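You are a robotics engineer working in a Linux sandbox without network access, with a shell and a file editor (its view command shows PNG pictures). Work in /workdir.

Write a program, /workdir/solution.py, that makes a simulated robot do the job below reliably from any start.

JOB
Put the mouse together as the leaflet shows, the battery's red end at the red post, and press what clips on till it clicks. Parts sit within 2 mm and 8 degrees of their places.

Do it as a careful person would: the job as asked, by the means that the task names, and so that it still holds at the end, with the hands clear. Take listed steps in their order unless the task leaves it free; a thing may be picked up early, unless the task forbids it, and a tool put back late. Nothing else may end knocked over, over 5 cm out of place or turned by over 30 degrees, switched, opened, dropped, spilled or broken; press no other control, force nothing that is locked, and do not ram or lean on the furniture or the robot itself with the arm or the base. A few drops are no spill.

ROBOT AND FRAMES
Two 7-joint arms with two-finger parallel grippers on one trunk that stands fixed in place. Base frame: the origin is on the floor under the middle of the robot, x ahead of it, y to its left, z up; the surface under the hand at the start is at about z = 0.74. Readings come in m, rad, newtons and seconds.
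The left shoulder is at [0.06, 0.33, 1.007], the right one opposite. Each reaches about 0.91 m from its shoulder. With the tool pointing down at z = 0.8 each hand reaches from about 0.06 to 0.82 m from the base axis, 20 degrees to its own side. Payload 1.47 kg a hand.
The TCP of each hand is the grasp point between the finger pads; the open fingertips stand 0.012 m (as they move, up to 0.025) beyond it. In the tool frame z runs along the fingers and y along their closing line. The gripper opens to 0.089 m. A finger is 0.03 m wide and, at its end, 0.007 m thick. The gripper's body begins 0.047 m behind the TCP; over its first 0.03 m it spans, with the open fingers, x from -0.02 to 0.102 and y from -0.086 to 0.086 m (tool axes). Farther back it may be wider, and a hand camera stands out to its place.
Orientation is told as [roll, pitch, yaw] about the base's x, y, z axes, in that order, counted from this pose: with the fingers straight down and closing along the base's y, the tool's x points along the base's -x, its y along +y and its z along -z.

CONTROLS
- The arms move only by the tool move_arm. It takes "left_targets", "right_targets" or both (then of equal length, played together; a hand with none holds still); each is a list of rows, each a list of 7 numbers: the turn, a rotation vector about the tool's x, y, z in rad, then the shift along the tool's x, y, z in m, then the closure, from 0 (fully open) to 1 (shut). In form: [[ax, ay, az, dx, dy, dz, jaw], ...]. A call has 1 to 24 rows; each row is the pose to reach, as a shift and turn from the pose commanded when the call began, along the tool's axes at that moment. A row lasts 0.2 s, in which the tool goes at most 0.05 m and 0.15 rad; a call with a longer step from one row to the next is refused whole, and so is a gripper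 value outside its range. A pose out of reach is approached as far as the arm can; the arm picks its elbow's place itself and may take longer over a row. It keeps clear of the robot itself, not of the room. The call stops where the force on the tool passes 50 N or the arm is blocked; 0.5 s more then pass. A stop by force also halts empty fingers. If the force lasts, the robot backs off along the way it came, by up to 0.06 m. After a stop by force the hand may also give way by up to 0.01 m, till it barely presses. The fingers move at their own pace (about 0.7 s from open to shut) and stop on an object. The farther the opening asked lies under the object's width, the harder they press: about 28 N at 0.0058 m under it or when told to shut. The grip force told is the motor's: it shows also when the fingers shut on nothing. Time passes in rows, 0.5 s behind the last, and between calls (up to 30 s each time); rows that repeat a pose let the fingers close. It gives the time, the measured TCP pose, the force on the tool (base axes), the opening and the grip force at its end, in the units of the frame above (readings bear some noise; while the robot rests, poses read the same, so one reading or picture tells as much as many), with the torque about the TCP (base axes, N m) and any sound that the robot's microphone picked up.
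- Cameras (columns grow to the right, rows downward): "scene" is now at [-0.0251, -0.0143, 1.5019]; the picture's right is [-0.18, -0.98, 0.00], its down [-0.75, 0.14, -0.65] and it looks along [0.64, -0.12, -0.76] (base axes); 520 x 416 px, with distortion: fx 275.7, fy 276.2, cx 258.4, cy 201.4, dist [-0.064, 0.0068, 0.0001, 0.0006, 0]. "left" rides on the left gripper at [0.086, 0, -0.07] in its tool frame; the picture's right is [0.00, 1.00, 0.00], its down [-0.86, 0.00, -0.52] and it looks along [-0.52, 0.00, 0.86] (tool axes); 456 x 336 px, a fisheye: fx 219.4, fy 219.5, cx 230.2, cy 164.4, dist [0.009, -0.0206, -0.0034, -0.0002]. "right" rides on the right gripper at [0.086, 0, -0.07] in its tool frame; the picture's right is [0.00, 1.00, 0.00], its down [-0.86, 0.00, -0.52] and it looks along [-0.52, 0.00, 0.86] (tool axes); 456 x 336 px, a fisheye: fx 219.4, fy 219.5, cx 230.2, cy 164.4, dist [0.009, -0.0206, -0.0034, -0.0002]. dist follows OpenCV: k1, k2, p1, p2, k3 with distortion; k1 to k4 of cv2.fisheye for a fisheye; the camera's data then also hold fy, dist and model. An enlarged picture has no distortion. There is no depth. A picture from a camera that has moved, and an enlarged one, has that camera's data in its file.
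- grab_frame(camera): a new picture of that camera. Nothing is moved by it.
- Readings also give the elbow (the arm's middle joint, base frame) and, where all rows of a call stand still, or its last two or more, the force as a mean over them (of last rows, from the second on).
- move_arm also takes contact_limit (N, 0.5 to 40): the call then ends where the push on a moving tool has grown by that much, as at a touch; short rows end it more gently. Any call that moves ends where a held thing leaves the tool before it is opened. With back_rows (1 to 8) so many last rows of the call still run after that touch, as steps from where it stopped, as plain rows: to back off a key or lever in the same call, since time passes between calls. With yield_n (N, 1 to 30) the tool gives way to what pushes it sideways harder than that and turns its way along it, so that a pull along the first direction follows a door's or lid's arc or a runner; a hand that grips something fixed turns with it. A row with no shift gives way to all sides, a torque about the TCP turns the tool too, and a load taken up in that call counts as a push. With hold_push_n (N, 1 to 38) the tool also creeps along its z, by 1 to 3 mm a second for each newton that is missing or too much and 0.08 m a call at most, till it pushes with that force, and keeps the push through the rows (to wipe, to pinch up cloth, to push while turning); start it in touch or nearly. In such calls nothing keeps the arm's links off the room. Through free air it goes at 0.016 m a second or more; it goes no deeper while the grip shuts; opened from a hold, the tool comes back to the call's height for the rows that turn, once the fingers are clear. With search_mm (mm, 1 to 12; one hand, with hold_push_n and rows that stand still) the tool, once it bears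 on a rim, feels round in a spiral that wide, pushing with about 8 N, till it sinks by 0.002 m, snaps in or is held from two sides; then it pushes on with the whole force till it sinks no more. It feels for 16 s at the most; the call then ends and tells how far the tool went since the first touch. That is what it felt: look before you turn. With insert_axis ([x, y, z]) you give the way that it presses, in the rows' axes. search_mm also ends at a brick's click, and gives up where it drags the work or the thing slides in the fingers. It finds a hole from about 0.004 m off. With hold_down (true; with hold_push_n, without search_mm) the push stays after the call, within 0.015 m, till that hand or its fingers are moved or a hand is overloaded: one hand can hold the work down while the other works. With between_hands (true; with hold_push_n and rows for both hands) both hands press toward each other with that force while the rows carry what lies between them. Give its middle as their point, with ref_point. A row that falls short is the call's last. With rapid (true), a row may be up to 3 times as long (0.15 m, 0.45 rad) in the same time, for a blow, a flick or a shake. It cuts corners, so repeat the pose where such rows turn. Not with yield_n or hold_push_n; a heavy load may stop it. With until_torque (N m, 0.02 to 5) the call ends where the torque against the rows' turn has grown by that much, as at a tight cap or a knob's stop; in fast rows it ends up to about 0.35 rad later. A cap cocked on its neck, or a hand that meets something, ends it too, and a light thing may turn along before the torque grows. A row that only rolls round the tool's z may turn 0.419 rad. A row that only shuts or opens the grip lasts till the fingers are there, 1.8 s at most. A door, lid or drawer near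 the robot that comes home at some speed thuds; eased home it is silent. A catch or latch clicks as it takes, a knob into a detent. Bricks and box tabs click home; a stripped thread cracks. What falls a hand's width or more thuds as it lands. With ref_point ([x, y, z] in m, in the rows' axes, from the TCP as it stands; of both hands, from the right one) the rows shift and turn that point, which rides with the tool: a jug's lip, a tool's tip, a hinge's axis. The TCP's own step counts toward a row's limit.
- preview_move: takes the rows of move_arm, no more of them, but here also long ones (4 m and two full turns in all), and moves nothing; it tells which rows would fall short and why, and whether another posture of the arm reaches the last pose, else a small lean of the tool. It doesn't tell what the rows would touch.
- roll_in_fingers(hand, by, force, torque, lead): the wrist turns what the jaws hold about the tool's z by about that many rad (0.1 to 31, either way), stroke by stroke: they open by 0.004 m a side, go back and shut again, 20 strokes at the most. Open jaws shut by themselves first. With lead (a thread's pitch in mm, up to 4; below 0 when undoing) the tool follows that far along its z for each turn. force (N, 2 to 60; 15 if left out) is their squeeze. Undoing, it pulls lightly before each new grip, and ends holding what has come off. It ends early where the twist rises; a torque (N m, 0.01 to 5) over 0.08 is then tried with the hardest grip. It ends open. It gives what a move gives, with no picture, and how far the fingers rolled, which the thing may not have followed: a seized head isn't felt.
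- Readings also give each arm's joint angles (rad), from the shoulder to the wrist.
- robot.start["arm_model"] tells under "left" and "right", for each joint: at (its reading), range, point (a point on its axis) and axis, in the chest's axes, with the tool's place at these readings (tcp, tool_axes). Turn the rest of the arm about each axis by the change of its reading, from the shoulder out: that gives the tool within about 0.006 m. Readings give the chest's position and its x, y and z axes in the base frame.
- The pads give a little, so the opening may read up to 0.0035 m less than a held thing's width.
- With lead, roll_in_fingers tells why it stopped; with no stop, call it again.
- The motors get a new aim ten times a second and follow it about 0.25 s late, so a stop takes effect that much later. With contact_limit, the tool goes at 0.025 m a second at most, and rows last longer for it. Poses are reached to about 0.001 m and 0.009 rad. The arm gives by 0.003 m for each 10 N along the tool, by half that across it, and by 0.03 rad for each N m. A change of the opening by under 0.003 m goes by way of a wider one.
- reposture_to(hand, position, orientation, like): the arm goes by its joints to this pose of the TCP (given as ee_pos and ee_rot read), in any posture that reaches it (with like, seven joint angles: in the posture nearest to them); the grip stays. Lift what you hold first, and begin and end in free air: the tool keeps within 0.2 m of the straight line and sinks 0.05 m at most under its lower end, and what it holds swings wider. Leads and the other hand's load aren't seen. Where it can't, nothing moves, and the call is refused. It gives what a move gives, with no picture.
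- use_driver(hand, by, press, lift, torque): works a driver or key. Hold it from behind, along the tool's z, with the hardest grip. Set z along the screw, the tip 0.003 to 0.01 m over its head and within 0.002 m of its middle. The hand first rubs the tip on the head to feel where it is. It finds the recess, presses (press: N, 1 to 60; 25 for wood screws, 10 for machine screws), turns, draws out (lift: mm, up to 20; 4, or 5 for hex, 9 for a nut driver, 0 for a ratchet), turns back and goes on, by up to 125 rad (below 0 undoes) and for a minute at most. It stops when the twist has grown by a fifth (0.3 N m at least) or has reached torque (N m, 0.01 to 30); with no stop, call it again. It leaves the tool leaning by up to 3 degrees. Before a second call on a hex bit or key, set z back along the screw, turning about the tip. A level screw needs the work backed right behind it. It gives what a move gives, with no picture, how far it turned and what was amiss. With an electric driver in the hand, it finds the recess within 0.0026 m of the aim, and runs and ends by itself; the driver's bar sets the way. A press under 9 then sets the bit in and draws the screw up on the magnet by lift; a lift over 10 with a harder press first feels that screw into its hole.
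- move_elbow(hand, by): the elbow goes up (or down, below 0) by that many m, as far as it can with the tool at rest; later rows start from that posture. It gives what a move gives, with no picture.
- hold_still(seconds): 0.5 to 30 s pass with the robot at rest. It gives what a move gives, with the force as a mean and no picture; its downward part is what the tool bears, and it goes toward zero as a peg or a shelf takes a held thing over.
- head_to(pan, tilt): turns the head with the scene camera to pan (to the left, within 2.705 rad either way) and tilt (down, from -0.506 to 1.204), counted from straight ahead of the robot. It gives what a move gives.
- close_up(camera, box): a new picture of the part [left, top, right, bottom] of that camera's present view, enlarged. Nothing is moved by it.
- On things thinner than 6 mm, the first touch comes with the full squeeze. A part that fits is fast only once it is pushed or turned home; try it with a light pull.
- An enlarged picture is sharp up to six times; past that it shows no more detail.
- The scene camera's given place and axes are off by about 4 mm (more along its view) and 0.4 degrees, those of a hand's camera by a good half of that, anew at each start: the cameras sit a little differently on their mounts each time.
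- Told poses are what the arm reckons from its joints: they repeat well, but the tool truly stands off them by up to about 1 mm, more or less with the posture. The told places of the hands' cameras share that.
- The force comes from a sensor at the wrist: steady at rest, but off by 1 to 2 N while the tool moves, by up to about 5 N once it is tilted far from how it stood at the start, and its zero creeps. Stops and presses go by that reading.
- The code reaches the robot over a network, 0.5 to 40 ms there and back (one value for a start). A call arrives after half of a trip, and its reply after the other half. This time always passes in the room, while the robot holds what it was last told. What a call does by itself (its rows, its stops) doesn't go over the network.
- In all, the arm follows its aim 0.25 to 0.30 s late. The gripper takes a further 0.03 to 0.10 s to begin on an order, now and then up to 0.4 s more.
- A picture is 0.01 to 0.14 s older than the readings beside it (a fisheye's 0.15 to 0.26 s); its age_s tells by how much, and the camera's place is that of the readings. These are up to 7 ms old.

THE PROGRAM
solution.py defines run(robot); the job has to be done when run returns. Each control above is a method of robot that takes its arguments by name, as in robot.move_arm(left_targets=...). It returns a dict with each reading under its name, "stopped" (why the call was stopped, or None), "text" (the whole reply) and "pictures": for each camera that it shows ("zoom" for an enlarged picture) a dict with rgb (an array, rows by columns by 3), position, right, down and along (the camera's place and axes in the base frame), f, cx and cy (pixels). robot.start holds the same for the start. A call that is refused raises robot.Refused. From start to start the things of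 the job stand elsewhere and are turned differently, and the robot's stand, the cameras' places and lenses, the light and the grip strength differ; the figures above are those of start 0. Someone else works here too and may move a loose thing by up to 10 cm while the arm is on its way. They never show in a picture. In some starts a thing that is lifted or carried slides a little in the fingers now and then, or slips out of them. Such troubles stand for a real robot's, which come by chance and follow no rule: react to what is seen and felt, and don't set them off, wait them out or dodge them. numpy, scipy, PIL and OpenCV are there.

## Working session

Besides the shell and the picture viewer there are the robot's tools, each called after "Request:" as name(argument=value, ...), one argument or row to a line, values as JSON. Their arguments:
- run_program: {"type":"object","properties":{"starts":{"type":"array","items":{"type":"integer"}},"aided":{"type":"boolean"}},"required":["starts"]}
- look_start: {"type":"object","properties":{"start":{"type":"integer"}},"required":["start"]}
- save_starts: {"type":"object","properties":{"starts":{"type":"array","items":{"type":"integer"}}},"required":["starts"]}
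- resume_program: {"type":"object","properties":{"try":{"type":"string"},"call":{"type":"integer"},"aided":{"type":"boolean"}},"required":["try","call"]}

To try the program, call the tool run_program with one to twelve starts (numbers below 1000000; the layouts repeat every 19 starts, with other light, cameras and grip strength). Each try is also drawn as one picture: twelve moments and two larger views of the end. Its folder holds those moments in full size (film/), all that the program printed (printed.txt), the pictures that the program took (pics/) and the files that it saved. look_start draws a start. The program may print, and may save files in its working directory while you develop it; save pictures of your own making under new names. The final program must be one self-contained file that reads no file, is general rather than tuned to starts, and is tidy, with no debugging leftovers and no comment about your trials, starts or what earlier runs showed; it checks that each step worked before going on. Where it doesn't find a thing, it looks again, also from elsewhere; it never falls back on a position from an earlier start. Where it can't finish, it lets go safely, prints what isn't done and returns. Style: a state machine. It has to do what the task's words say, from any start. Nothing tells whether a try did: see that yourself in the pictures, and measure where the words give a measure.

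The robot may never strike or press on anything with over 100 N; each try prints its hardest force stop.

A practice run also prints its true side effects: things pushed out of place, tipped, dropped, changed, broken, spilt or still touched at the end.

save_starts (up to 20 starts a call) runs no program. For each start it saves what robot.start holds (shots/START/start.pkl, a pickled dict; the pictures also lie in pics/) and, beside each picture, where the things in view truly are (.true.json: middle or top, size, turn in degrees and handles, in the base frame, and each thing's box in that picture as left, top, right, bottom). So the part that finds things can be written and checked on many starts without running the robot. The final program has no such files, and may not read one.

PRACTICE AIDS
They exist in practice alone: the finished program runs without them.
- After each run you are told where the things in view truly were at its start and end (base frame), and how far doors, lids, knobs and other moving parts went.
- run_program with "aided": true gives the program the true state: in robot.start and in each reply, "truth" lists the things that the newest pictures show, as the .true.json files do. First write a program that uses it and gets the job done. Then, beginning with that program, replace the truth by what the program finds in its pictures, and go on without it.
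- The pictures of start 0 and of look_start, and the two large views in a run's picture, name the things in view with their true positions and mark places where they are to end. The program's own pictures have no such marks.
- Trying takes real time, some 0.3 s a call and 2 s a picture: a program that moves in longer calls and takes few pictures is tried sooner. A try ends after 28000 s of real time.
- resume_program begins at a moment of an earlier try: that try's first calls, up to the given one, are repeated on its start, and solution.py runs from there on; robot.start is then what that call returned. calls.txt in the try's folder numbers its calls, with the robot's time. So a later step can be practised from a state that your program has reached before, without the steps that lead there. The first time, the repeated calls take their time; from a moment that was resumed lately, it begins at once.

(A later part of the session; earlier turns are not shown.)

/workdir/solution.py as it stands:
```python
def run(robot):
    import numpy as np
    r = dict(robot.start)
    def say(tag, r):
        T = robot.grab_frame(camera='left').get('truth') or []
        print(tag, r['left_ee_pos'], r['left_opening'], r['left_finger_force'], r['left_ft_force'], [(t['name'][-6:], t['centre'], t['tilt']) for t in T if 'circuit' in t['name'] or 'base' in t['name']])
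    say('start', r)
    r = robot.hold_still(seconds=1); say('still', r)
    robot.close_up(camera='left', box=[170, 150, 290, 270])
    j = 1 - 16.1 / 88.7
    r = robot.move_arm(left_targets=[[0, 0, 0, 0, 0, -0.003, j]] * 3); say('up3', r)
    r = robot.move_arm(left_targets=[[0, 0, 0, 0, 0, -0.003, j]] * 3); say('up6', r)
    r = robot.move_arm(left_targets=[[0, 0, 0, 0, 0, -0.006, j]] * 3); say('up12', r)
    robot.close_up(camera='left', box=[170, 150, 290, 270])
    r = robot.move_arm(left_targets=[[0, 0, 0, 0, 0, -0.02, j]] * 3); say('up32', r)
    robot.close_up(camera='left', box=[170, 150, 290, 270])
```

```bash
cd /workdir && wc -l src/*.py dev/wrap.py && cat src/h_hands.py
```

```text
   252 src/a_geometry.py
   229 src/b_models.py
   233 src/c_arm.py
   296 src/d_vision.py
   270 src/e_world.py
   326 src/f_looking.py
   302 src/g_planner.py
   179 src/h_hands.py
   254 src/i_job.py
   139 dev/wrap.py
  2480 total


# ---------------------------------------------------------------- taking and placing

SQUEEZE = 6.5  # how far under a part's width the fingers are told to shut
GIVE = 0.5  # of the arm, in millimetres to the newton

Load = collections.namedtuple('Load', 'arm part held width source')


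class Hands:
    """Takes parts, carries them, lets them go and presses on them."""

    def __init__(self, rig, pilot, eyes):
        self.rig, self.pilot, self.eyes, self.load = rig, pilot, eyes, None

    @property
    def holding(self):
        return self.load is not None and abs(self.load.arm.opening - self.load.width) < 2.5

    def sight(self, arm, thing, pose, play, axes=np.eye(3), point=None, half=None):
        """Corrects a pose that is nearly known by one picture from where the hand is."""
        kind, screens = thing.kind, self.pilot.world.screens(thing)
        point = apply(pose, kind.mesh.centre) if point is None else point
        view = self.eyes.hand_view(arm, point, half or kind.mesh.radius + 10)
        near, far = (judge(kind, fit(kind.mesh, pose, [view], play, reaches, screens, kind.paints, axes), [view], screens)
                     for reaches in ((6, 4, 3, 3), (20, 14, 10, 6, 4, 3, 3)))
        return far if far.score > near.score + 0.3 else near

    def take(self, part, transfer):
        arm, kind, world = transfer.arm, part.kind, self.pilot.world
        goal = transfer.source @ transfer.held
        standoff = max(tip_of(transfer.width) - apply(inverse(transfer.held), kind.mesh.hull)[:, 2].min(), 5) + 3
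        arm.jaw = transfer.width + 2 * transfer.gaps[0]
        self.pilot.travel(arm, arm.within_reach(moved(goal @ shift(z=-standoff - HOVER / 2), HOVER / 2 * EZ), 4), rest=5)
        seen = self.sight(arm, part, transfer.source, (1, 1, 0.2, 0.003, 0.003, 0.03))
        if seen.score < 0:
            raise Failure(f'the {kind.name} is not where it was seen')
        part.pose, goal = seen.pose, seen.pose @ transfer.held
        arm.go(goal @ shift(z=-standoff - 2), stride=8, rest=2)
        for _ in range(3):
            if not arm.run([goal], stride=2.5, rest=1, contact_limit=4.) or (inverse(arm.pose) @ goal)[2, 3] < 1.5:
                break
            arm.go(arm.aim @ shift(z=-3), rest=2)
        else:
            raise Failure(f'the fingers met something on their way to the {kind.name}')
        corners = apply(goal, finger_corners(transfer.width))
        if (corners[:, 2] - world.floor(corners)).min() < 0.9:
            arm.run([moved(goal, -2.5 * EZ)], stride=0.6, contact_limit=2.)
        else:
            arm.settle(goal, within=0.45)
        arm.jaw = max(transfer.width - SQUEEZE, 0)
        stopped = arm.run([arm.aim], rest=2)
        if stopped or not transfer.width - 3.5 < arm.opening < transfer.width + 1.5:
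            raise Failure(f'the fingers shut to {arm.opening:.1f} mm on the {kind.name}, not to {transfer.width:.1f} mm')
        slip = (inverse(goal) @ arm.pose)[:3, 3]
        self.load, part.pose = Load(arm, part, transfer.held @ shift(slip[0], 0, slip[2]), arm.opening, part.pose), None
        arm.go(moved(arm.aim, 8 * EZ), stride=4)
        arm.go(arm.within_reach(moved(arm.aim, HOVER * EZ), 4), stride=15)

    def hover(self, target, entry):
        arm, part, held = self.load[:3]
        hull = apply(inverse(held), part.kind.mesh.hull)
        self.pilot.travel(arm, arm.within_reach(moved(target @ held, (entry + HOVER) * EZ), 4), [(hull.min(0), hull.max(0))], 5)
        if not self.holding:
            raise Failure(f'the {part.kind.name} has slipped out of the fingers')

    def carry(self, target, site):
        """Brings the load over its target and looks at both; the target as it then appears."""
        (arm, part, held), world = self.load[:3], self.pilot.world
        self.hover(target, site.entry)
        seen = self.sight(arm, part, arm.pose @ inverse(held), (0.4, 0.2, 0.6, 0.01, 0.05, 0.01), arm.pose[:3, :3])
        self.load = self.load._replace(held=inverse(seen.pose) @ arm.pose)
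        if angle_of(inverse(held) @ self.load.held) > 15 * DEG:
            raise Failure(f'the {part.kind.name} has turned in the fingers')
        if site.support is None:
            return target
        part.pose = seen.pose
        support = self.sight(arm, site.support, site.support.pose, (0.7, 0.7, 0.2, 1e-3, 1e-3, 0.004),
                             point=apply(target, part.kind.mesh.centre), half=40)
        part.pose, change = None, support.pose @ inverse(site.support.pose)
        if site.support is not world.board:
            world.shift_mouse(change)
        return change @ target

    def lower(self, target, site, lift):
        """Lowers the load on to a target that is so far above its rest, feeling for the way in; how high it stays."""
        arm, _, held = self.load[:3]
        goal, aside, clicks = target @ held, 0.15 * site.aside, self.rig.clicks
        arm.go(moved(goal, (20 if site.aside.any() else max(site.entry - lift, 0) + 3) * EZ + site.aside), stride=8, rest=2)
        free = arm.force
        if site.aside.any():
            arm.run([moved(goal, 2.5 * EZ + site.aside), moved(goal, 2.5 * EZ + aside)], stride=1.5, contact_limit=3.)
            if arm.pose[2, 3] > goal[2, 3] + site.entry:
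                return arm.pose[2, 3] - goal[2, 3]
        for k in range(7):
            arm.run([moved(goal, aside - 0.8 * (lift < 0.5) * EZ)], stride=1, rest=2, contact_limit=4. + min(k, 3))
            left, push = arm.pose[2, 3] - goal[2, 3], arm.force - free
            entered = left + lift < site.entry - 1.5
            if left < 0.9 or not self.holding or self.rig.clicks != clicks or entered and (k or not site.snug):
                break
            if np.linalg.norm(push[:2]) > max(0.3 * push[2], 1.2):
                aside = aside + 0.5 * unit(push * [1, 1, 0])
            elif not entered:
                aside = rot(EZ * 2.4 * k) @ EX * (0.6 + 0.15 * k)
                arm.go(moved(goal, aside + (left + 1.5) * EZ), rest=1)
        return left

    def push(self, arm, bottom, forces):
        """Pushes down toward a height, each time harder, until something clicks."""
        clicks, start = self.rig.clicks, arm.aim
        for force in forces:
            if self.rig.clicks == clicks:
                arm.run([moved(start, (bottom - start[2, 3] - GIVE * force) * EZ)], stride=1, contact_limit=float(force))

    def release(self, gap):
        """Opens the fingers a little and draws them back."""
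        arm, part, held, width, _ = self.load
        part.pose, self.load = arm.pose @ inverse(held), None
        arm.set_jaw(width + 0.5 + 2 * gap, rest=3)
        self.withdraw(arm)

    @staticmethod
    def withdraw(arm):
        start = arm.aim
        arm.go(start @ shift(z=-10), stride=4)
        arm.go(arm.within_reach(moved(start @ shift(z=-HOVER), HOVER / 2 * EZ), 4), stride=12)

    def put_back(self):
        """Returns the load to where it was taken from."""
        arm, source = self.load.arm, self.load.source
        arm.go(arm.within_reach(moved(arm.aim, 15 * EZ), 4), stride=4)
        self.hover(source, 0)
        arm.go(moved(source @ self.load.held, 10 * EZ), stride=8)
        arm.run([source @ self.load.held], stride=1, rest=1, contact_limit=3.)
        self.release(1.5)

    def shove(self, part, shove):
        """Pushes a part along the floor with shut fingers."""
        arm, way = shove.arm, unit(shove.sweep)
        arm.jaw = 0
        self.pilot.travel(arm, moved(shove.start, HOVER * EZ), rest=2)
        arm.go(moved(shove.start, 12 * EZ), stride=8, rest=2)
        arm.run([moved(shove.start, -0.7 * EZ)], stride=2, rest=1, contact_limit=3.)
        arm.run([moved(arm.aim, shove.sweep + 2 * way)], stride=2, rest=2, contact_limit=8.)
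        part.pose = shove.outcome
        arm.go(moved(arm.aim, 3 * EZ - way), arm.within_reach(moved(arm.aim, HOVER * EZ - way), 4), stride=8)

    def clear(self, arm, clipped):
        """Gets a hand free after a step has failed; what is clipped on already is let go where it is."""
        self.rig.call('hold_still', seconds=1.)
        if self.holding:
            return self.release(1.) if clipped else self.put_back()
        if self.load:
            part, fallen = self.load.part, arm.pose @ inverse(self.load.held)
            part.pose, self.load = moved(fallen, -self.pilot.world.gap_under(part.kind, fallen) * EZ), None
        arm.aim = arm.pose
        if arm.opening > arm.jaw + 1:
            arm.set_jaw(arm.opening + 4, rest=3)
        if arm.pose[2, 3] < self.pilot.world.station[2, 3] + CRUISE:
            self.withdraw(arm)

    def press(self, part, seat, spot, forces):
        """Presses a part into its seat with shut fingers, whose tips are to be over the spot's frame, unless it is covered."""
        def top(pose, kind=part.kind):
            points = apply(inverse(spot) @ pose, kind.cloud)
            return points[(np.abs(points[:, :2]) < [13, 7.1]).all(1), 2].max(initial=0)

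        if max(top(thing.pose, thing.kind) for thing in self.pilot.world.mouse) > top(seat) + 2:
            return
        poses = [spot @ frame(tool_axes(heading), (0, 0, top(seat) + tip_of(0))) for heading in (0, np.pi)]
        costs = np.array([Planner.reach_costs(arm, poses) + 0.5 * (arm is not self.pilot.out) for arm in self.rig.arms])
        a, k = np.unravel_index(costs.argmin(), costs.shape)
        arm, goal, high = self.rig.arms[a], poses[k], max(top(part.pose) - top(seat), 0)
        arm.jaw = 0
        self.pilot.travel(arm, moved(goal, HOVER * EZ), rest=2)
        arm.go(moved(goal, (high + 3) * EZ), stride=10, rest=2)
        self.push(arm, goal[2, 3] - 1, forces)
        self.withdraw(arm)
```

```bash
cd /workdir && cat src/i_job.py && cat dev/wrap.py && cat dev/go.sh dev/build.sh
```

```text
# ---------------------------------------------------------------- the job

CLIP_FORCES = 5, 9, 14, 20
TILES = [(x, y, 0) for y in (-150, 40) for x in (0, 210, -210)]  # places on the mat from which all of it can be seen


class Step:
    """One part to go in.

    The seat is given in the frame of the base, or of the part that it goes on.  The part starts into its seat at the
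    entry height, till where it keeps so far behind, and it may be let go at one of the lifts above the seat.  The spot
    on the base is where fingers can press it.
    """

    def __init__(self, kind, seat, entry, spot, lifts=(0,), behind=0., on=None, clips=False):
        self.part, self.seat, self.entry, self.spot = Thing(kind), seat, entry, spot
        self.lifts, self.behind, self.on, self.clips = lifts, behind, on, clips

    def support(self, world):
        return self.on.part if self.on else world.base

    def place(self, world):
        return self.support(world).pose @ self.seat

    def site(self, world):
        seat = self.place(world)
        arrivals = [(moved(seat, lift * EZ), 0.15 * lift) for lift in self.lifts]
        return Site(arrivals, (), seat, self.support(world), self.entry, -self.behind * seat[:3, 0], snug=True)


def leaflet_steps():
    across = turn(EZ, 90 * DEG)
    lens = Step(LENS, shift(17, 0, 4), 5, shift(24))
    board = Step(CIRCUIT_BOARD, shift(29.1, 0, 9), 10, shift(39.1) @ across)
    return [Step(RECEIVER, shift(-29, 14, 4), 5, shift(-29, 18)),
            Step(BATTERY, shift(-21.5, 0, 11), 12, shift(-21.5), lifts=range(6), clips=True),
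            *(Step(WEIGHT, shift(-5, side * 17, 12.5), 5, shift(-5, side * 20)) for side in (1, -1)), lens, board,
            *(Step(SWITCH, shift(3.95, side * 13.03, 1.6), 3, shift(36, side * 16.5), on=board, clips=True) for side in (1, -1)),
            Step(WHEEL, shift(10, 0, 13), 5, shift(39.1), lifts=(0, 1), on=board),
            Step(BUTTON, shift(0, 0, 6.6), 7, shift(10), on=lens, clips=True),
            *(Step(cover, shift(z=4), 8.5, shift(21.6, side * 27.4) @ across, lifts=(4, 5, 6), clips=True)
              for cover, side in ((PINK_COVER, 1), (GREY_COVER, -1))),
            Step(PALM_SHELL, shift(z=4), 5, shift(-18) @ across, behind=2.2, clips=True)]


class Assembly:
    """The state machine: each state is a method that returns the next state."""

    TRIES, PLANS = 16, 20  # the most failures and plans for one part

    def __init__(self, robot):
        self.rig = Rig(robot)
        self.pilot = Pilot(self.rig)
        self.eyes = Eyes(self.rig, self.pilot)
        self.scout, self.hands = Scout(self.rig, self.pilot, self.eyes), Hands(self.rig, self.pilot, self.eyes)
        self.steps, self.done = leaflet_steps(), 0
        self.world = self.planner = self.part = self.site = self.transfer = self.target = None
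        self.tally, self.tried = collections.Counter(), []

    @property
    def step(self):
        return self.steps[self.done]

    @property
    def clips_done(self):
        return [step for step in self.steps[:self.done] if step.clips]

    @property
    def clipped(self):
        return self.done < len(self.steps) and self.step.clips and self.rig.clicks > len(self.clips_done)

    def run(self, state=None):
        state = state or self.get_ready
        while state:
            try:
                state = state()
            except Failure as failure:
                print(f'{state.__name__}: {failure}')
                self.tally['failures'] += 1
                state = self.recover if self.tally['failures'] < self.TRIES else self.give_up

    def get_ready(self):
        self.pilot.start()
        view = self.scout.find_station()
        self.world = self.scout.world
        self.world.parts, self.planner = [step.part for step in self.steps], Planner(self.world, self.rig.arms)
        self.scout.survey(self.world.parts, view)
        return self.calibrate

    def calibrate(self):
        for arm in sorted(self.rig.arms, key=lambda arm: np.linalg.norm(self.world.base.middle - arm.shoulder)):
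            if arm not in self.eyes.calibrated:
                self.eyes.calibrate(arm)
        return self.next_step

    def next_step(self):
        self.tally.clear()
        self.tried.clear()
        if self.rig.clicks < len(self.clips_done):
            return self.clip_again
        self.rig.clicks = len(self.clips_done)
        if self.done == len(self.steps):
            return self.finish
        self.part = self.step.part
        return self.locate

    def clip_again(self):
        due = len(self.clips_done)
        try:
            for step in self.clips_done[::-1]:
                if self.rig.clicks < due:
                    self.hands.press(step.part, step.part.pose, self.world.base.pose @ step.spot, CLIP_FORCES)
        except Failure as failure:
            print(f'clip_again: {failure}')
        if self.rig.clicks < due:
            print('A clip was not heard to close.')
        self.rig.clicks = due
        return self.next_step

    def find(self):
        world, part, turn_now = self.world, self.part, self.tally['searches'] % 4
        self.tally['searches'] += 1
        if turn_now in (0, 2):
            self.pilot.park()
            loose = [other for other in world.parts if not other.seated] if turn_now else [part]
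            self.scout.survey(loose, self.scout.overview(world.station, ROAM))
        elif turn_now == 1:
            self.scout.look_round(part, [world.base.middle], 85, self.step.place(world))
        else:
            self.scout.look_round(part, apply(world.station, TILES), 130, self.step.place(world))
        if part.pose is None:
            raise Failure(f'the {part.kind.name} is not to be seen')
        return self.locate

    def locate(self):
        part = self.part
        if part.pose is None:
            return self.find
        if not self.scout.locate(part):
            part.pose = None
            raise Failure(f'the {part.kind.name} is not where it was thought to be')
        if self.pressable(part.pose):
            return self.check
        for other in self.world.neighbours(part, 35):
            if not self.scout.locate(other):
                other.pose = None
        return self.plan

    def plan(self):
        def repeats(transfer):
            return sum(1 + (other.arm is transfer.arm) for other in self.tried
                       if abs(other.width - transfer.width) < 0.01 and other.held[:3, 2] @ transfer.held[:3, 2] > 0.99)

        self.tally['plans'] += 1
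        if self.tally['plans'] > self.PLANS:
            return self.give_up
        self.site = self.step.site(self.world)
        transfers = self.planner.transfers(self.part, [self.site]) if self.tally['grabs'] < 3 else []
        if not transfers:
            return self.shove
        self.transfer = min(transfers, key=lambda transfer: transfer.cost + 0.6 * repeats(transfer))
        self.target = self.transfer.target
        self.tried.append(self.transfer)
        return self.take

    def shove(self):
        shove = self.planner.shove(self.part, (self.tally['shoves'] + self.tally['failures']) // 2)
        self.tally['shoves'] += 1
        self.tally['grabs'] = 0
        if shove is None:
            raise Failure(f'the {self.part.kind.name} can neither be gripped nor pushed where it lies')
        self.hands.shove(self.part, shove)
        return self.locate

    def take(self):
        self.tally['grabs'] += 1
        self.hands.take(self.part, self.transfer)
        self.tally['grabs'] = self.tally['looks'] = self.tally['presses'] = 0
        return self.carry

    def carry(self):
        self.tally['looks'] += 1
        self.target = self.hands.carry(self.target, self.transfer.site)
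        return self.place

    def place(self):
        arm, site = self.transfer.arm, self.transfer.site
        lift = self.transfer.target[2, 3] - site.rest[2, 3]
        left = self.hands.lower(self.target, site, lift)
        if not self.hands.holding:
            raise Failure(f'the {self.part.kind.name} has slipped out of the fingers')
        if not self.clipped and left > 1.6 and left + lift > site.entry - 1.5:
            if self.tally['looks'] > 2:
                raise Failure(f'the {self.part.kind.name} stays {left:.1f} mm above its place')
            arm.go(moved(arm.aim, 10 * EZ), stride=4)
            return self.carry
        if site is self.site and self.step.clips and lift < 0.5 and not self.clipped:
            self.hands.push(arm, arm.pose[2, 3] - left - 0.5, CLIP_FORCES[:2])
        self.hands.release(self.transfer.gaps[1])
        return self.check if site is self.site else self.locate

    def misfit(self, pose):
        """How far the middle of the part is from its seat at this pose, and by what angle it is turned."""
        kind, seat = self.part.kind, self.step.place(self.world)
        return apply(pose, kind.mesh.centre) - apply(seat, kind.mesh.centre), kind.apart(pose, seat)[1]

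    def pressable(self, pose):
        offset, angle = self.misfit(pose)
        return np.linalg.norm(offset[:2]) < 3 and offset[2] < self.step.entry + 1 and angle < 15 * DEG and self.tally['presses'] < 3

    def check(self):
        step, part = self.step, self.part
        seat = step.place(self.world)
        seen = self.scout.inspect(part, seat)
        offset, angle = self.misfit(part.pose)
        sits = seen and np.linalg.norm(offset) < 1.4 and angle < 6 * DEG
        if self.clipped or sits and (not step.clips or self.tally['presses'] > 1):
            part.pose, part.seated = seat, True
            self.done += 1
            return self.next_step
        if self.pressable(part.pose) and (seen or not self.tally['presses']):
            return self.press
        self.tally['presses'] = 3
        raise Failure(f'the {part.kind.name} does not sit in its seat')

    def press(self):
        step = self.step
        self.tally['presses'] += 1
        self.hands.press(step.part, step.place(self.world), self.world.base.pose @ step.spot, CLIP_FORCES if step.clips else (6,))
        return self.check

    def recover(self):
        if self.planner is None:
            return self.get_ready
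        if self.pilot.out:
            self.hands.clear(self.pilot.out, self.clipped)
        if len(self.eyes.calibrated) < 2:
            return self.calibrate
        return self.finish if self.done == len(self.steps) else self.check if self.clipped else self.locate

    def give_up(self):
        try:
            if self.pilot.out:
                self.hands.clear(self.pilot.out, self.clipped)
                self.pilot.park()
        except Failure as failure:
            print(f'give_up: {failure}')
        print('Not done; still to go in:', ', '.join(step.part.kind.name for step in self.steps[self.done:]))

    def finish(self):
        self.pilot.park()
        print('The mouse is put together.')


# ---- dev only
import pickle, time, traceback
np.set_printoptions(suppress=True, precision=2, linewidth=200)
LOG = []
T0 = time.time()
def pack(v): return dict(jpg=cv2.imencode('.jpg', np.clip(v.rgb * .8, 0, 255).astype('u1'), [1, 96, cv2.IMWRITE_JPEG_SAMPLING_FACTOR, cv2.IMWRITE_JPEG_SAMPLING_FACTOR_444])[1], focal=v.focal, centre=v.centre, pose=v.pose.copy(), fingers=[p for _, p in v.screens])
def wstate(w): return None if w is None else dict(station=w.station, leaflet=w.leaflet, base=w.base.pose, parts=[(p.kind.name, p.pose) for p in w.parts])
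import builtins
NOTES = open('notes.txt', 'w')
def note(*a): builtins.print('[%4.0f]' % (time.time() - T0), *a, flush=True, file=NOTES)
def print(*a): note('!!!', *a); CTX['said'] = CTX.get('said', []) + [' '.join(map(str, a))]
CTX = dict(tag='', calls=0)
def _patch():
    hv, sv, call = Eyes.hand_view, Eyes.scene_view, Rig.call
    def hand_view(self, arm, point, half):
        v = hv(self, arm, point, half)
        LOG.append(dict(tag=CTX['tag'], call=CTX['calls'], side=arm.side, tool=arm.pose, opening=arm.opening, point=point, world=wstate(self.pilot.world), truth=self.rig.readings.get('truth'), **pack(v))); return v
    def scene_view(self, boxes):
        v = sv(self, boxes); LOG.append(dict(tag='scene', call=CTX['calls'], world=wstate(self.pilot.world), truth=self.rig.readings.get('truth'), **pack(v))); return v
    def call2(self, control, **a):
        r = call(self, control, **a); CTX['calls'] += 1
        if r.get('heard') or 'heard' in r['text']: note('   call', CTX['calls'], 'heard', repr(r.get('heard')))
        if r['stopped'] and 'changed by as much' not in r['stopped']: note('   call', CTX['calls'], 'stopped:', r['stopped'])
        return r
    Eyes.hand_view, Eyes.scene_view, Rig.call = hand_view, scene_view, call2
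_patch()
def save_log(): pickle.dump(LOG, open('log.pkl', 'wb'))
def local(w, pose):
    q = inverse(w.station) @ pose
    return '%s e%s' % (q[:3, 3], np.round(Rotation.from_matrix(q[:3, :3]).as_euler('xyz') / DEG, 1))
KIND = {k.name: k for k in list(globals().values()) if isinstance(k, Kind)}
SNAPS = {}
def snapshot(m, state):
    if m.world is None or m.hands.load: return
    SNAPS[CTX['calls']] = dict(state=state, world=wstate(m.world), done=m.done, arms=[(a.mount, a.bias, a.aim, a.jaw) for a in m.rig.arms],
        out=m.pilot.out and m.pilot.out.side, gains={k: list(v) for k, v in m.eyes.mats.items()}, clicks=m.rig.clicks, fix=m.eyes.scene_fix, cal=[a.side for a in m.eyes.calibrated])
def resumed(robot, run, call):
    s = int(run.split('start')[1]); now = dict(robot.start); first = pickle.load(open(f'/workdir/shots/{s % 19}/start.pkl', 'rb'))
    D = pickle.load(open(f'/workdir/runs/{run}/snaps.pkl', 'rb')); S = D[call]; CTX['calls'] = call; SNAPS.update({k: v for k, v in D.items() if k == 'start' or k < call})
    class R:
        start = {**D['start'], **{k: v for k, v in now.items() if k not in ('pictures', 'chest position', 'chest axes', 'arm_model')}}
        def __getattr__(self, n): return getattr(robot, n)
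    m = Assembly(R()); w = World(S['world']['station'], S['world']['leaflet']); w.parts = [x.part for x in m.steps]
    w.base.pose = S['world']['base']
    for i, (p, (_, q)) in enumerate(zip(w.parts, S['world']['parts'])): p.pose = q; p.seated = i < S['done']
    for a, v in zip(m.rig.arms, S['arms']): a.mount, a.bias, a.aim, a.jaw = v
    m.world = m.scout.world = m.pilot.world = w; m.planner = Planner(w, m.rig.arms); m.done = S['done']; side = {a.side: a for a in m.rig.arms}
    m.pilot.out = side.get(S['out']); m.eyes.scene_fix, m.eyes.calibrated = S['fix'], [side[x] for x in S['cal']]
    m.eyes.mats.update({k: v if isinstance(v, list) else [MAT_COLOUR / v] for k, v in S['gains'].items()}); m.rig.clicks = S.get('clicks', len(m.clips_done))
    m.part = m.steps[min(m.done, 12)].part
    return m, getattr(m, S['state'])
def say(t, m):
    a, b = t.source @ t.held, t.target @ t.held
    return '%s>%s c%.1f w%.1f lean %.0f/%.0f gaps %s lift %.0f' % (t.arm.side[0], 'SEAT' if t.site is m.site else ('rim' if t.site.support else 'mat') + str(np.round(-t.target[2, :3], 1)), t.cost, t.width, np.arccos(min(1, -a[2, 2])) / DEG, np.arccos(min(1, -b[2, 2])) / DEG, t.gaps, t.target[2, 3] - t.site.rest[2, 3])
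def nearest(arm):
    m = CTX['m']; w = m.world; load = m.hands.load; out = []; boxes = np.concatenate([finger_boxes(arm.opening, arm.opening), hand_boxes(arm.opening)]); S = inverse(w.station)
    best = (99, '', None, 0)
    for t in w.things():
        if np.linalg.norm(t.middle - arm.pose[:3, 3]) > 150 or (t is m.part and not load): continue
        P = apply(t.pose, t.kind.cloud); q = apply(inverse(arm.pose), P)
        for i, (lo, hi) in enumerate(boxes):
            e = np.maximum(lo - q, q - hi); d = np.linalg.norm(np.maximum(e, 0), axis=1) + np.minimum(e.max(1), 0)
            if d.min() < best[0]: best = (d.min(), t.kind.name, apply(S, P[d.argmin()]), i)
    c = apply(arm.pose, finger_corners(arm.opening)); out.append('floor %.1f' % (c[:, 2] - w.floor(c)).min())
    if best[0] < 3: out.append('finger %.1f %s %s box%d' % (best[0], best[1], np.round(best[2], 1), best[3]))
    return ' '.join(out)
def _patch2():
    def state(name):
        f = getattr(Assembly, name)
        @functools.wraps(f)
        def g(m):
            CTX['tag'] = '%d %s' % (m.done, name); n = len(LOG); c = CTX['calls']
            if name in ('next_step', 'locate', 'find', 'recover', 'check'): snapshot(m, name)
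            if name == 'next_step': note('=== step', m.done, m.step.part.kind.name if m.done < 13 else '', 'call', c); save_log()
            if name == 'next_step' and m.done >= CTX.get('stop', 99): return None
            if name == 'next_step' and CTX.get('all'): return locate_all(m)
            nxt = f(m)
            if name == 'plan' and nxt == m.take: note('  plan', say(m.transfer, m))
            if name == 'calibrate':
                for a in m.rig.arms: d = inverse(MOUNT) @ a.mount; note('cal', a.side, d[:3, 3], rotvec(d) / DEG, a.bias, m.world.station[:3, 3], rotvec(m.world.station) / DEG)
            return nxt
        setattr(Assembly, name, g)
    for name in ('get_ready', 'calibrate', 'next_step', 'find', 'locate', 'plan', 'shove', 'take', 'carry', 'place', 'check', 'press', 'clip_again', 'recover', 'give_up', 'finish'):
        if hasattr(Assembly, name): state(name)
    sight, run, locate, inspect, refined = Hands.sight, Arm.run, Scout.locate, Scout.inspect, World.refined
    def refined2(*a):
        g = refined(*a); CTX['best'][len(a[2])] = max(CTX['best'].get(len(a[2]), -9), round(float(g.score), 1)); return g
    def looked(f):
        def g(self, p, *a):
            n = len(LOG); CTX['best'] = {}; ok = f(self, p, *a); w = self.world
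            if f is locate: note('  located' if ok else '  NOT located', p.kind.name, CTX['best'], local(w, p.pose), 'gap %.2f' % w.gap_under(p.kind, p.pose))
            else: q = p.kind.nearest(p.pose, a[0]); R = w.station[:3, :3]; note('  inspected' if ok else '  NOT inspected', CTX['best'], (p.middle - apply(a[0], p.kind.mesh.centre)) @ R, rotvec(q @ inverse(a[0])) @ R / DEG)
            for l in LOG[n:]: l['fit'] = (p.kind.name, p.pose)
            return ok
        return g
    CTX['best'] = {}; World.refined, Scout.locate, Scout.inspect = staticmethod(refined2), looked(locate), looked(inspect)
    def sight2(self, arm, thing, pose, *a, **k):
        g = sight(self, arm, thing, pose, *a, **k); c = thing.kind.mesh.centre; w = self.pilot.world
        R = arm.pose[:3, :3] if self.load and thing is self.load.part else w.station[:3, :3]
        note('    sight', CTX['tag'], thing.kind.name, 'score %.1f' % g.score, 'shift', (apply(g.pose, c) - apply(pose, c)) @ R, 'turn', rotvec(g.pose @ inverse(pose)) @ R / DEG, 'open %.1f' % arm.opening)
        LOG[-1]['fit'] = (thing.kind.name, g.pose); LOG[-1]['prior'] = pose; return g
    def run2(self, poses, *a, **k):
        r = run(self, poses, *a, **k)
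        if 'contact_limit' in k:
            R = CTX['m'].world.station[:3, :3]; note('      touch' if r else '      free ', CTX['calls'], 'miss', (self.pose[:3, 3] - poses[-1][:3, 3]) @ R, 'F', self.force @ R, k['contact_limit'], nearest(self))
        return r
    shove = Hands.shove
    def shove2(self, part, sh):
        R = CTX['m'].world.station[:3, :3]; note('  shove', sh.arm.side, sh.sweep @ R, 'z', sh.start[:3, 2] @ R, 'y', sh.start[:3, 1] @ R); return shove(self, part, sh)
    Hands.sight, Arm.run, Hands.shove = sight2, run2, shove2
_patch2()
def truth(m, *names):
    T = m.rig.call('grab_frame', camera='scene').get('truth') or []
    note('   truth', *['%s %s y%s t%s' % (t['name'].split()[-1][:4], t['centre'], t['yaw'], t['tilt']) for t in T if any(n in t['name'] for n in names)])
def save_log():
    pickle.dump(LOG, open('log.pkl', 'wb')); pickle.dump(SNAPS, open('snaps.pkl', 'wb'))
def locate_all(m):
    for i, p in sorted(enumerate(m.world.parts), key=lambda e: e[1].middle[1] if e[1].pose is not None else 0):
        if p.kind in ON_STANDS: continue
        CTX['tag'] = '%d all' % i; was = p.pose
        try:
            if p.pose is None: note('UNSEEN', p.kind.name); continue
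            if m.scout.locate(p):
                d, a = p.kind.apart(p.pose, was)
                if d > 4 or a > 0.4: note('     survey was off by %.1f mm %.0f deg' % (d, a / DEG))
        except Failure as f: note('FAIL', p.kind.name, f)
    m.pilot.park(); snapshot(m, 'next_step'); note('snapshot', CTX['calls'])
def run(robot):
    try:
        if RESUME: m, state = resumed(robot, *RESUME)
        else: m, state = Assembly(robot), None; SNAPS['start'] = dict(robot.start)
        CTX['m'] = m; CTX['do'](m) if 'do' in CTX else m.run(state)
        LOG.append(dict(tag='end', world=wstate(m.world)))
    except Exception: traceback.print_exc(file=NOTES); builtins.print(traceback.format_exc()[-400:])
    builtins.print(len(CTX.get('said', [])), CTX.get('said', [''])[-1])
    save_log(); note('end, cpu %.0f' % time.process_time())
RESUME = None
#!/bin/bash
# usage: dev/go.sh ["python statements"]  -> solution.py with the dev wrapper
cd /workdir; (cat src/*.py dev/wrap.py; echo "$1") > solution.py; python -m py_compile solution.py && echo built
#!/bin/bash
# usage: dev/build.sh [dev/eN.py]  -> solution.py
cd /workdir; cat src/*.py "$@" > solution.py
```

```bash
cd /workdir && cat src/f_looking.py
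```

```text
# ---------------------------------------------------------------- getting about and looking

CRUISE = 110.  # height of the TCP over the mat between two places
# Ways round: how high they go, how far back toward the shoulder and whether the tool is turned upright.
DETOURS = (), (CRUISE - 30,), (CRUISE,), (CRUISE, 0, True), (CRUISE, 70), (CRUISE + 50,), (CRUISE + 50, 140), (CRUISE + 50, 140, True)
PARKING = (370., 400., 1000.)
SHARPEST = 1316.  # focal length beyond which an enlarged picture of a hand camera shows no more


class Pilot:
    """Moves the hands through free air, one at a time."""

    def __init__(self, rig):
        self.rig, self.world, self.out = rig, None, None

    def parking(self, arm):
        return arm.posed(np.multiply(PARKING, (1, arm.sign, 1)), np.zeros(3), -0.6 * arm.sign)

    def start(self):
        """Opens the hands and takes the arms aside, into their natural postures."""
        for arm in self.rig.arms:
            arm.jaw = FULL_OPENING
            arm.go(*arm.way(arm.aim, self.parking(arm), arm.spin))
            self.straighten(arm)

    def straighten(self, arm):
        natural = arm.solve(arm.aim)[0][0]
        if np.abs(natural - arm.reading('joint angles')).max() > 0.25:
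            self.rig.call('reposture_to', hand=arm.side, position=arm.reading('ee_pos').tolist(),
                          orientation=arm.reading('ee_rot').tolist(), like=natural.tolist())
            arm.aim = arm.pose

    def park(self):
        if self.out:
            self.travel(self.out, self.parking(self.out))
            self.straighten(self.out)
            self.out = None

    def route(self, arm, start, goal, opening, load=()):
        """Poses from one place in free air to another that keep the hand and its load clear of everything, or None."""
        points = self.world.obstacles(self.world.station[:3, 3], far=900)

        def room(pose):
            return self.world.room(pose, np.array([*arm.boxes(pose, opening), *load]), points)

        def lifted(pose, height, back=0., upright=False):
            (lean, spin), place = arm.attitude(pose), pose[:3, 3]
            place = place + max(self.world.station[2, 3] + height - place[2], 0) * EZ + back * unit((arm.shoulder - place) * [1, 1, 0])
            return arm.within_reach(arm.posed(place, lean * (not upright), spin))

        def wanted(pose):
            return min(20, *(min(free, 0.6 * free) - 1 + 0.1 * max(np.linalg.norm(pose[:3, 3] - place) - 20, 0) for place, free in ends))

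        ends, best = [(pose[:3, 3], room(pose)) for pose in (start, goal)], (0.4, None)
        for detour in DETOURS:
            stops = [start, *([lifted(start, detour[0]), lifted(start, *detour), lifted(goal, *detour), lifted(goal, detour[0])]
                              if detour else []), goal]
            poses = [pose for a, b in zip(stops, stops[1:]) if np.abs(a - b).max() > 1e-6 for pose in arm.way(a, b)]
            poses = [arm.within_reach(pose, 4) for pose in poses[:-1]] + [goal]
            if all(room(pose) > wanted(pose) for pose in [*poses, *(blend(a, b, 0.5) for a, b in zip([start, *poses], poses))]):
                best = max(best, (arm.solve(poses)[1].mean(), poses), key=lambda entry: entry[0])
                if best[0] > 0.85:
                    break
        return best[1]

    def nearest_arm(self, point):
        return min(self.rig.arms, key=lambda arm: np.linalg.norm(point - arm.shoulder) - 40 * (arm is self.out))

    def travel(self, arm, goal, load=(), rest=0):
        if self.out is not arm:
            self.park()
        self.out = arm
        if not load and arm.jaw < arm.opening - 3:
            arm.go(arm.aim)
        poses = self.route(arm, arm.aim, goal, max(arm.jaw, arm.opening), load)
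        if poses is None:
            raise Failure(f'no clear way for the {arm.side} hand')
        arm.go(*poses, rest=rest)


class Eyes:
    """Takes the pictures."""

    def __init__(self, rig, pilot):
        self.rig, self.pilot, self.mats = rig, pilot, collections.defaultdict(list)
        self.scene_fix, self.calibrated = np.eye(4), []

    def enlarged(self, camera, box):
        return self.rig.call('close_up', camera=camera, box=[float(edge) for edge in box])['pictures']['zoom']

    def balanced(self, camera, rgb):
        """The picture as it would be in a standard light, going by the mat's colour in it or in the earlier ones."""
        mat, seen = mat_pixels(rgb), self.mats[camera]
        if mat.mean() > 0.08:
            seen.append(np.median(rgb[mat], axis=0))
        usual = np.median(seen or [MAT_COLOUR], axis=0)
        plausible = mat.mean() > 0.08 and np.abs(np.log(seen[-1] / usual)).max() < 0.3
        return (rgb * MAT_COLOUR / (seen[-1] if plausible else usual)).astype('f4')

    def scene_view(self, boxes):
        """One view made of enlarged pictures of the head's camera."""
        pictures = [self.enlarged('scene', box) for box in boxes]
        focal = min(picture['f'] for picture in pictures)
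        spans = [((np.array([[0, 0], p['rgb'].shape[1::-1]]) - [p['cx'], p['cy']]) * focal / p['f']) for p in pictures]
        low, high = np.min(spans, (0, 1)), np.max(spans, (0, 1))
        rgb = np.zeros((*(high - low).astype(int)[::-1], 3), 'u1')
        for picture, span in zip(pictures, spans):
            mapping = np.c_[np.eye(2) * focal / picture['f'], span[0] - low]
            cv2.warpAffine(picture['rgb'], mapping, rgb.shape[1::-1], rgb, cv2.INTER_CUBIC, cv2.BORDER_TRANSPARENT)
        return View(self.balanced('scene', rgb), focal, -low, self.scene_fix @ camera_pose(pictures[0]))

    def head_to(self, pan, tilt):
        self.rig.call('head_to', pan=float(pan), tilt=float(tilt))
        self.rig.call('hold_still', seconds=1.)

    def hand_view(self, arm, point, half):
        """An enlarged picture from a hand at rest, of so many millimetres to each side of a point."""
        camera, lens = arm.pose @ arm.mount, arm.lens
        seen = apply(inverse(camera), point)
        angle = np.arctan2(np.linalg.norm(seen[:2]), seen[2])
        bent = angle * (1 + sum(k * angle ** (2 * n + 2) for n, k in enumerate(lens['dist'])))
        size = np.array(lens['rgb'].shape[1::-1])
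        reach = np.clip(lens['f'] * np.arctan2(half, np.linalg.norm(seen)), size[0] / 2 * lens['f'] / SHARPEST, 150)
        pixel = np.clip([lens['cx'], lens['cy']] + lens['f'] * bent * unit(seen[:2]), reach, size - reach)
        picture = self.enlarged(arm.side, [*(pixel - reach), *(pixel + reach)])
        return View(self.balanced(arm.side, picture['rgb']), picture['f'], (picture['cx'], picture['cy']), camera,
                    [(FINGER, pose) for pose in finger_poses(arm.pose, arm.opening)])

    def viewpoints(self, arm, target, points, but, distance):
        """Poses from which a hand sees a target, each with the share of the points that are in plain view."""
        world, poses = self.pilot.world, []
        outward = np.cross(unit((target - arm.shoulder) * [1, 1, 0]), EZ)
        for heading, lean, aside in itertools.product(np.arange(12) * 30 * DEG, (0, 17, 34), (0, -20)):
            axes = tool_axes(arm.bearing(target) + heading + 15 * DEG, outward * lean * DEG)
            ray = axes @ rot(EY * -aside * DEG) @ MOUNT[:3, 2]
            if -ray[2] > np.cos(55 * DEG):
                poses.append(frame(axes, target - distance * ray - axes @ MOUNT[:3, 3]))
        obstacles, screens, found = world.obstacles(target), world.screens(but), []
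        for pose, reached in zip(poses, arm.solve(poses)[1]):
            if reached and arm.slack(pose) > 8 and world.room(pose, arm.boxes(pose, FULL_OPENING), obstacles) > 15:
                fingers = [(FINGER, finger) for finger in finger_poses(pose, FULL_OPENING)]
                found.append((pose, visible(points, apply(pose, MOUNT[:3, 3]), screens + fingers).mean()))
        return found

    def tour(self, arm, target, points, but, half, distance=175.):
        """Views of a target, one after the other, each from a direction as new as can be had."""
        options, rays = self.viewpoints(arm, target, points, but, distance), []

        def merit(option):
            pose, share = option
            ray, (lean, spin) = unit(target - apply(pose, MOUNT[:3, 3])), arm.attitude(pose)
            novelty = min([1.] + [np.arccos(min(ray @ other, 1)) for other in rays])
            return 3 * share + 3 * novelty - 2 * abs(ray[2] + 0.8) - np.linalg.norm(lean) - 0.15 * abs(spin - arm.spin)

        while options:
            pose = options.pop(int(np.argmax([merit(option) for option in options])))[0]
            arm.jaw = FULL_OPENING
            self.pilot.travel(arm, pose, rest=5)
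            rays.append(unit(target - apply(pose, MOUNT[:3, 3])))
            yield self.hand_view(arm, target, half)

    def calibrate(self, arm):
        """Finds how a hand's camera sits, from views of the base and of its own fingers."""
        world = self.pilot.world
        tour = self.tour(arm, world.base.middle, apply(world.base.pose, BASE.sparse[::9]), world.base, 72)
        views = list(itertools.islice(tour, 4))
        if len(views) < 3:
            raise Failure(f'the {arm.side} hand cannot see the base')
        sights = [(view, BASE.mesh, None) for view in views]
        for opening in (60, 24):
            self.pilot.travel(arm, arm.within_reach(moved(arm.aim, 20 * EZ)))
            arm.set_jaw(opening, rest=5)
            view = self.hand_view(arm, apply(arm.pose, (0, 0, tip_of(opening) - 10)), opening / 2 + 14)
            sights += [(view, FINGER, finger) for finger in finger_poses(arm.pose, arm.opening)]
        base, change = fit_mount(sights, world.base.pose, world.screens(world.base))
        arm.mount = arm.mount @ change
        if min(judge(BASE, base, [view]).score for view in views) < 0:
            arm.mount = MOUNT
            raise Failure(f'the {arm.side} camera does not show the base as expected')
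        if self.calibrated:
            arm.bias = world.base.pose[:3, 3] - base[:3, 3]
            arm.aim = moved(arm.aim, arm.bias)
        else:
            level = frame(rot(turn_between(base[:3, 2], EZ)) @ base[:3, :3], base[:3, 3])
            self.scene_fix = level @ inverse(world.station) @ self.scene_fix
            world.correct(level @ inverse(world.station))
        self.calibrated.append(arm)


class Scout:
    """Finds the station and the parts: roughly with the head's camera, then closely with a hand's."""

    ORDER = CIRCUIT_BOARD, WHEEL, PALM_SHELL, BATTERY, PINK_COVER, GREY_COVER, RECEIVER, LENS, WEIGHT, SWITCH, BUTTON

    def __init__(self, rig, pilot, eyes):
        self.rig, self.pilot, self.eyes, self.world = rig, pilot, eyes, None
        self.lens = rig.readings['pictures']['scene']

    def find_station(self):
        """Turns the head to the project board; the world as that shows it, and the view."""
        size = np.array(self.lens['rgb'].shape[1::-1])
        for pan, tilt in itertools.product((0, -0.5, 0.5), (0.87, 0.65)):
            self.eyes.head_to(pan, tilt)
            station = board_in(self.eyes.scene_view([(*0.15 * size, *0.85 * size)]))
            if station is not None:
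                self.eyes.head_to(np.arctan2(station[1, 3], station[0, 3]), tilt)
                view = self.overview(station, 80)
                station = board_in(view)
                if station is not None:
                    self.world = self.pilot.world = World(station, leaflet_in(view, station))
                    return view
        raise Failure('the project board is not to be seen')

    def overview(self, station, margin):
        """A sharp view of the mat and of so much of the table round it."""
        camera = self.eyes.scene_fix @ camera_pose(self.rig.call('grab_frame', camera='scene')['pictures']['scene'])
        corners = list(itertools.product((MAT[0] - margin, MAT[1] + margin), (MAT[2] - margin, MAT[3] + margin), [0]))
        seen = apply(inverse(camera) @ station, corners)
        size, tile = np.array(self.lens['rgb'].shape[1::-1]), self.lens['f'] * np.array([0.33, 0.264])
        pixels = np.clip([self.lens['cx'], self.lens['cy']] + self.lens['f'] * seen[:, :2] / seen[:, 2:], 0, size)
        low, high = pixels.min(0), pixels.max(0)
        lines = [np.linspace(a, b - t, int(np.ceil((b - a - t) / (0.88 * t))) + 1) for a, b, t in zip(low, high, tile)]
        return self.eyes.scene_view([(*corner, *(corner + tile)) for corner in itertools.product(*lines)])

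    def survey(self, parts, view):
        """Gives each of the parts its likeliest pose in a view from the head."""
        world = self.world
        view.discount(PROJECT_BOARD.mesh, world.station)
        view.discount(LEAFLET, world.leaflet_pose)
        for part in parts:
            part.pose = None
        for part in sorted(parts, key=lambda part: self.ORDER.index(part.kind)):
            kind, mask = part.kind, world.open_ground(view, [part])
            if kind in ON_STANDS and not part.absent:
                part.pose = world.station @ ON_STANDS[kind]
                continue
            for spot in part.absent:
                cv2.circle(mask, view.pixels(spot).astype(int), int(kind.mesh.radius * view.scale(spot)), 0, -1)
            pixels = hot_spots(kind, view, view.scale(world.station[:3, 3]), mask, 8)
            guesses = world.search(part, [view], pixels, 1.5)
            part.pose = guesses[0].pose if guesses else None

    def look_round(self, part, places, half, seat):
        """Gives a part its likeliest pose in views that the hands take of some places; it may lie on the mouse."""
        world, guesses = self.world, []
        for place in places:
            tour = self.eyes.tour(self.pilot.nearest_arm(place), place, place[None] + 40 * EZ, part, half, 120 + half)
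            views = list(itertools.islice(tour, 2))
            for view in views:
                view.discount(PROJECT_BOARD.mesh, world.station)
            if views:
                pixels = hot_spots(part.kind, views[0], views[0].scale(place), world.open_ground(views[0], [part, *world.mouse]), 6)
                guesses = ranked(guesses + world.search(part, views, pixels, 1.5, [seat]))
            if guesses and guesses[0].score > 2:
                break
        part.pose = guesses[0].pose if guesses and guesses[0].score > 0.5 else None

    def locate(self, part):
        """Looks at a part from near by, and from several sides; whether it was where it was thought to be."""
        world, kind, middle = self.world, part.kind, part.middle
        views, guesses = [], [Guess(part.pose, 0.)]
        tour = self.eyes.tour(self.pilot.nearest_arm(middle), middle, apply(part.pose, kind.sparse[::5]), part, kind.mesh.radius + 22)
        for view in itertools.islice(tour, 4):
            view.discount(PROJECT_BOARD.mesh, world.station)
            views.insert(0, view)
            if len(views) > 1:
                pixels = [view.pixels(middle), *hot_spots(kind, view, view.scale(middle), world.open_ground(view, [part]), 3)]
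                guesses = world.search(part, views, pixels, 1.5, [guess.pose for guess in guesses[:3]])
                if not guesses or guesses[0].score < 0.5 * len(views) - 1.5:
                    break
                rival = max([guess.score for guess in guesses if not kind.alike(guess.pose, guesses[0].pose)], default=-9)
                if guesses[0].score > max(2.2 - 0.4 * len(views), rival + 1.2 - 0.3 * len(views)):
                    part.pose = world.rested(part, guesses[0].pose, views)
                    return True
        part.absent.append(middle)
        return False

    def inspect(self, part, seat):
        """Looks at a part that should be in its seat; whether it is seen there or a little above."""
        kind, screens, views = part.kind, self.world.screens(part), []
        poses = [part.pose] + [moved(seat, height * EZ) for height in (0, 2.5, 5)]
        middle = apply(seat, kind.mesh.centre)
        tour = self.eyes.tour(self.pilot.nearest_arm(middle), middle, apply(seat, kind.sparse[::5]), part, kind.mesh.radius + 14)
        for view in itertools.islice(tour, 4):
            views.append(view)
            if len(views) > 1:
                best = ranked(self.world.refined(kind, pose, views, screens) for pose in poses)[0]
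                if best.score > 2.2 - 0.5 * len(views):
                    part.pose = best.pose
                    return True
        return False


def camera_pose(picture):
    axes = np.array([picture['right'], picture['down'], picture['along']]).T
    return frame(Rotation.from_matrix(axes).as_matrix(), 1000 * np.array(picture['position']))


def fit_mount(sights, base, screens):
    """The pose of the base and the change of a camera's mount that fit views of the base and of the fingers."""
    spreads = np.r_[20, 20, 20, 0.002, 0.002, 0.02, 4, 4, 4, 0.01, 0.01, 0.01, np.full(3 * len(sights), 0.15)]
    drift, mount = np.zeros(len(spreads)), np.eye(4)
    drift[12:] = np.ravel([slide(view, mesh, base, (), 14) if pose is None else slide(view, mesh, pose, view.screens, 4)
                           for view, mesh, pose in sights])
    for reach in (7, 6, 5, 4, 3, 3):
        found = []
        for k, (view, mesh, finger) in enumerate(sights):
            own = slice(12 + 3 * k, 15 + 3 * k)
            trace = view.trace(mesh, moved(base if finger is None else finger, drift[own]), screens if finger is None else (), reach)
            if trace is None:
                continue
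            rows = np.zeros((len(trace.points), len(spreads)))
            rows[:, own] = pull = view.sensitivity(trace)
            if finger is None:
                rows[:, :6] = np.c_[pull, np.cross(trace.points - base[:3, 3], pull)]
            rows[:, 6:12] = -np.c_[pull @ view.pose[:3, :3], np.cross(trace.points - view.eye, pull) @ view.pose[:3, :3]]
            found.append((rows, trace.offsets, trace.strengths * trace.shares))
        change = robust_step(*map(np.concatenate, zip(*found)), spreads, drift, 0.3 * reach)
        base, drift = moved(twisted(base, change[3:6], base[:3, 3]), change[:3]), drift + change
        step = frame(rot(change[9:12]), change[6:9])
        mount = mount @ step
        for view in {view for view, _, _ in sights}:
            view.pose = view.pose @ step
    return base, mount
```

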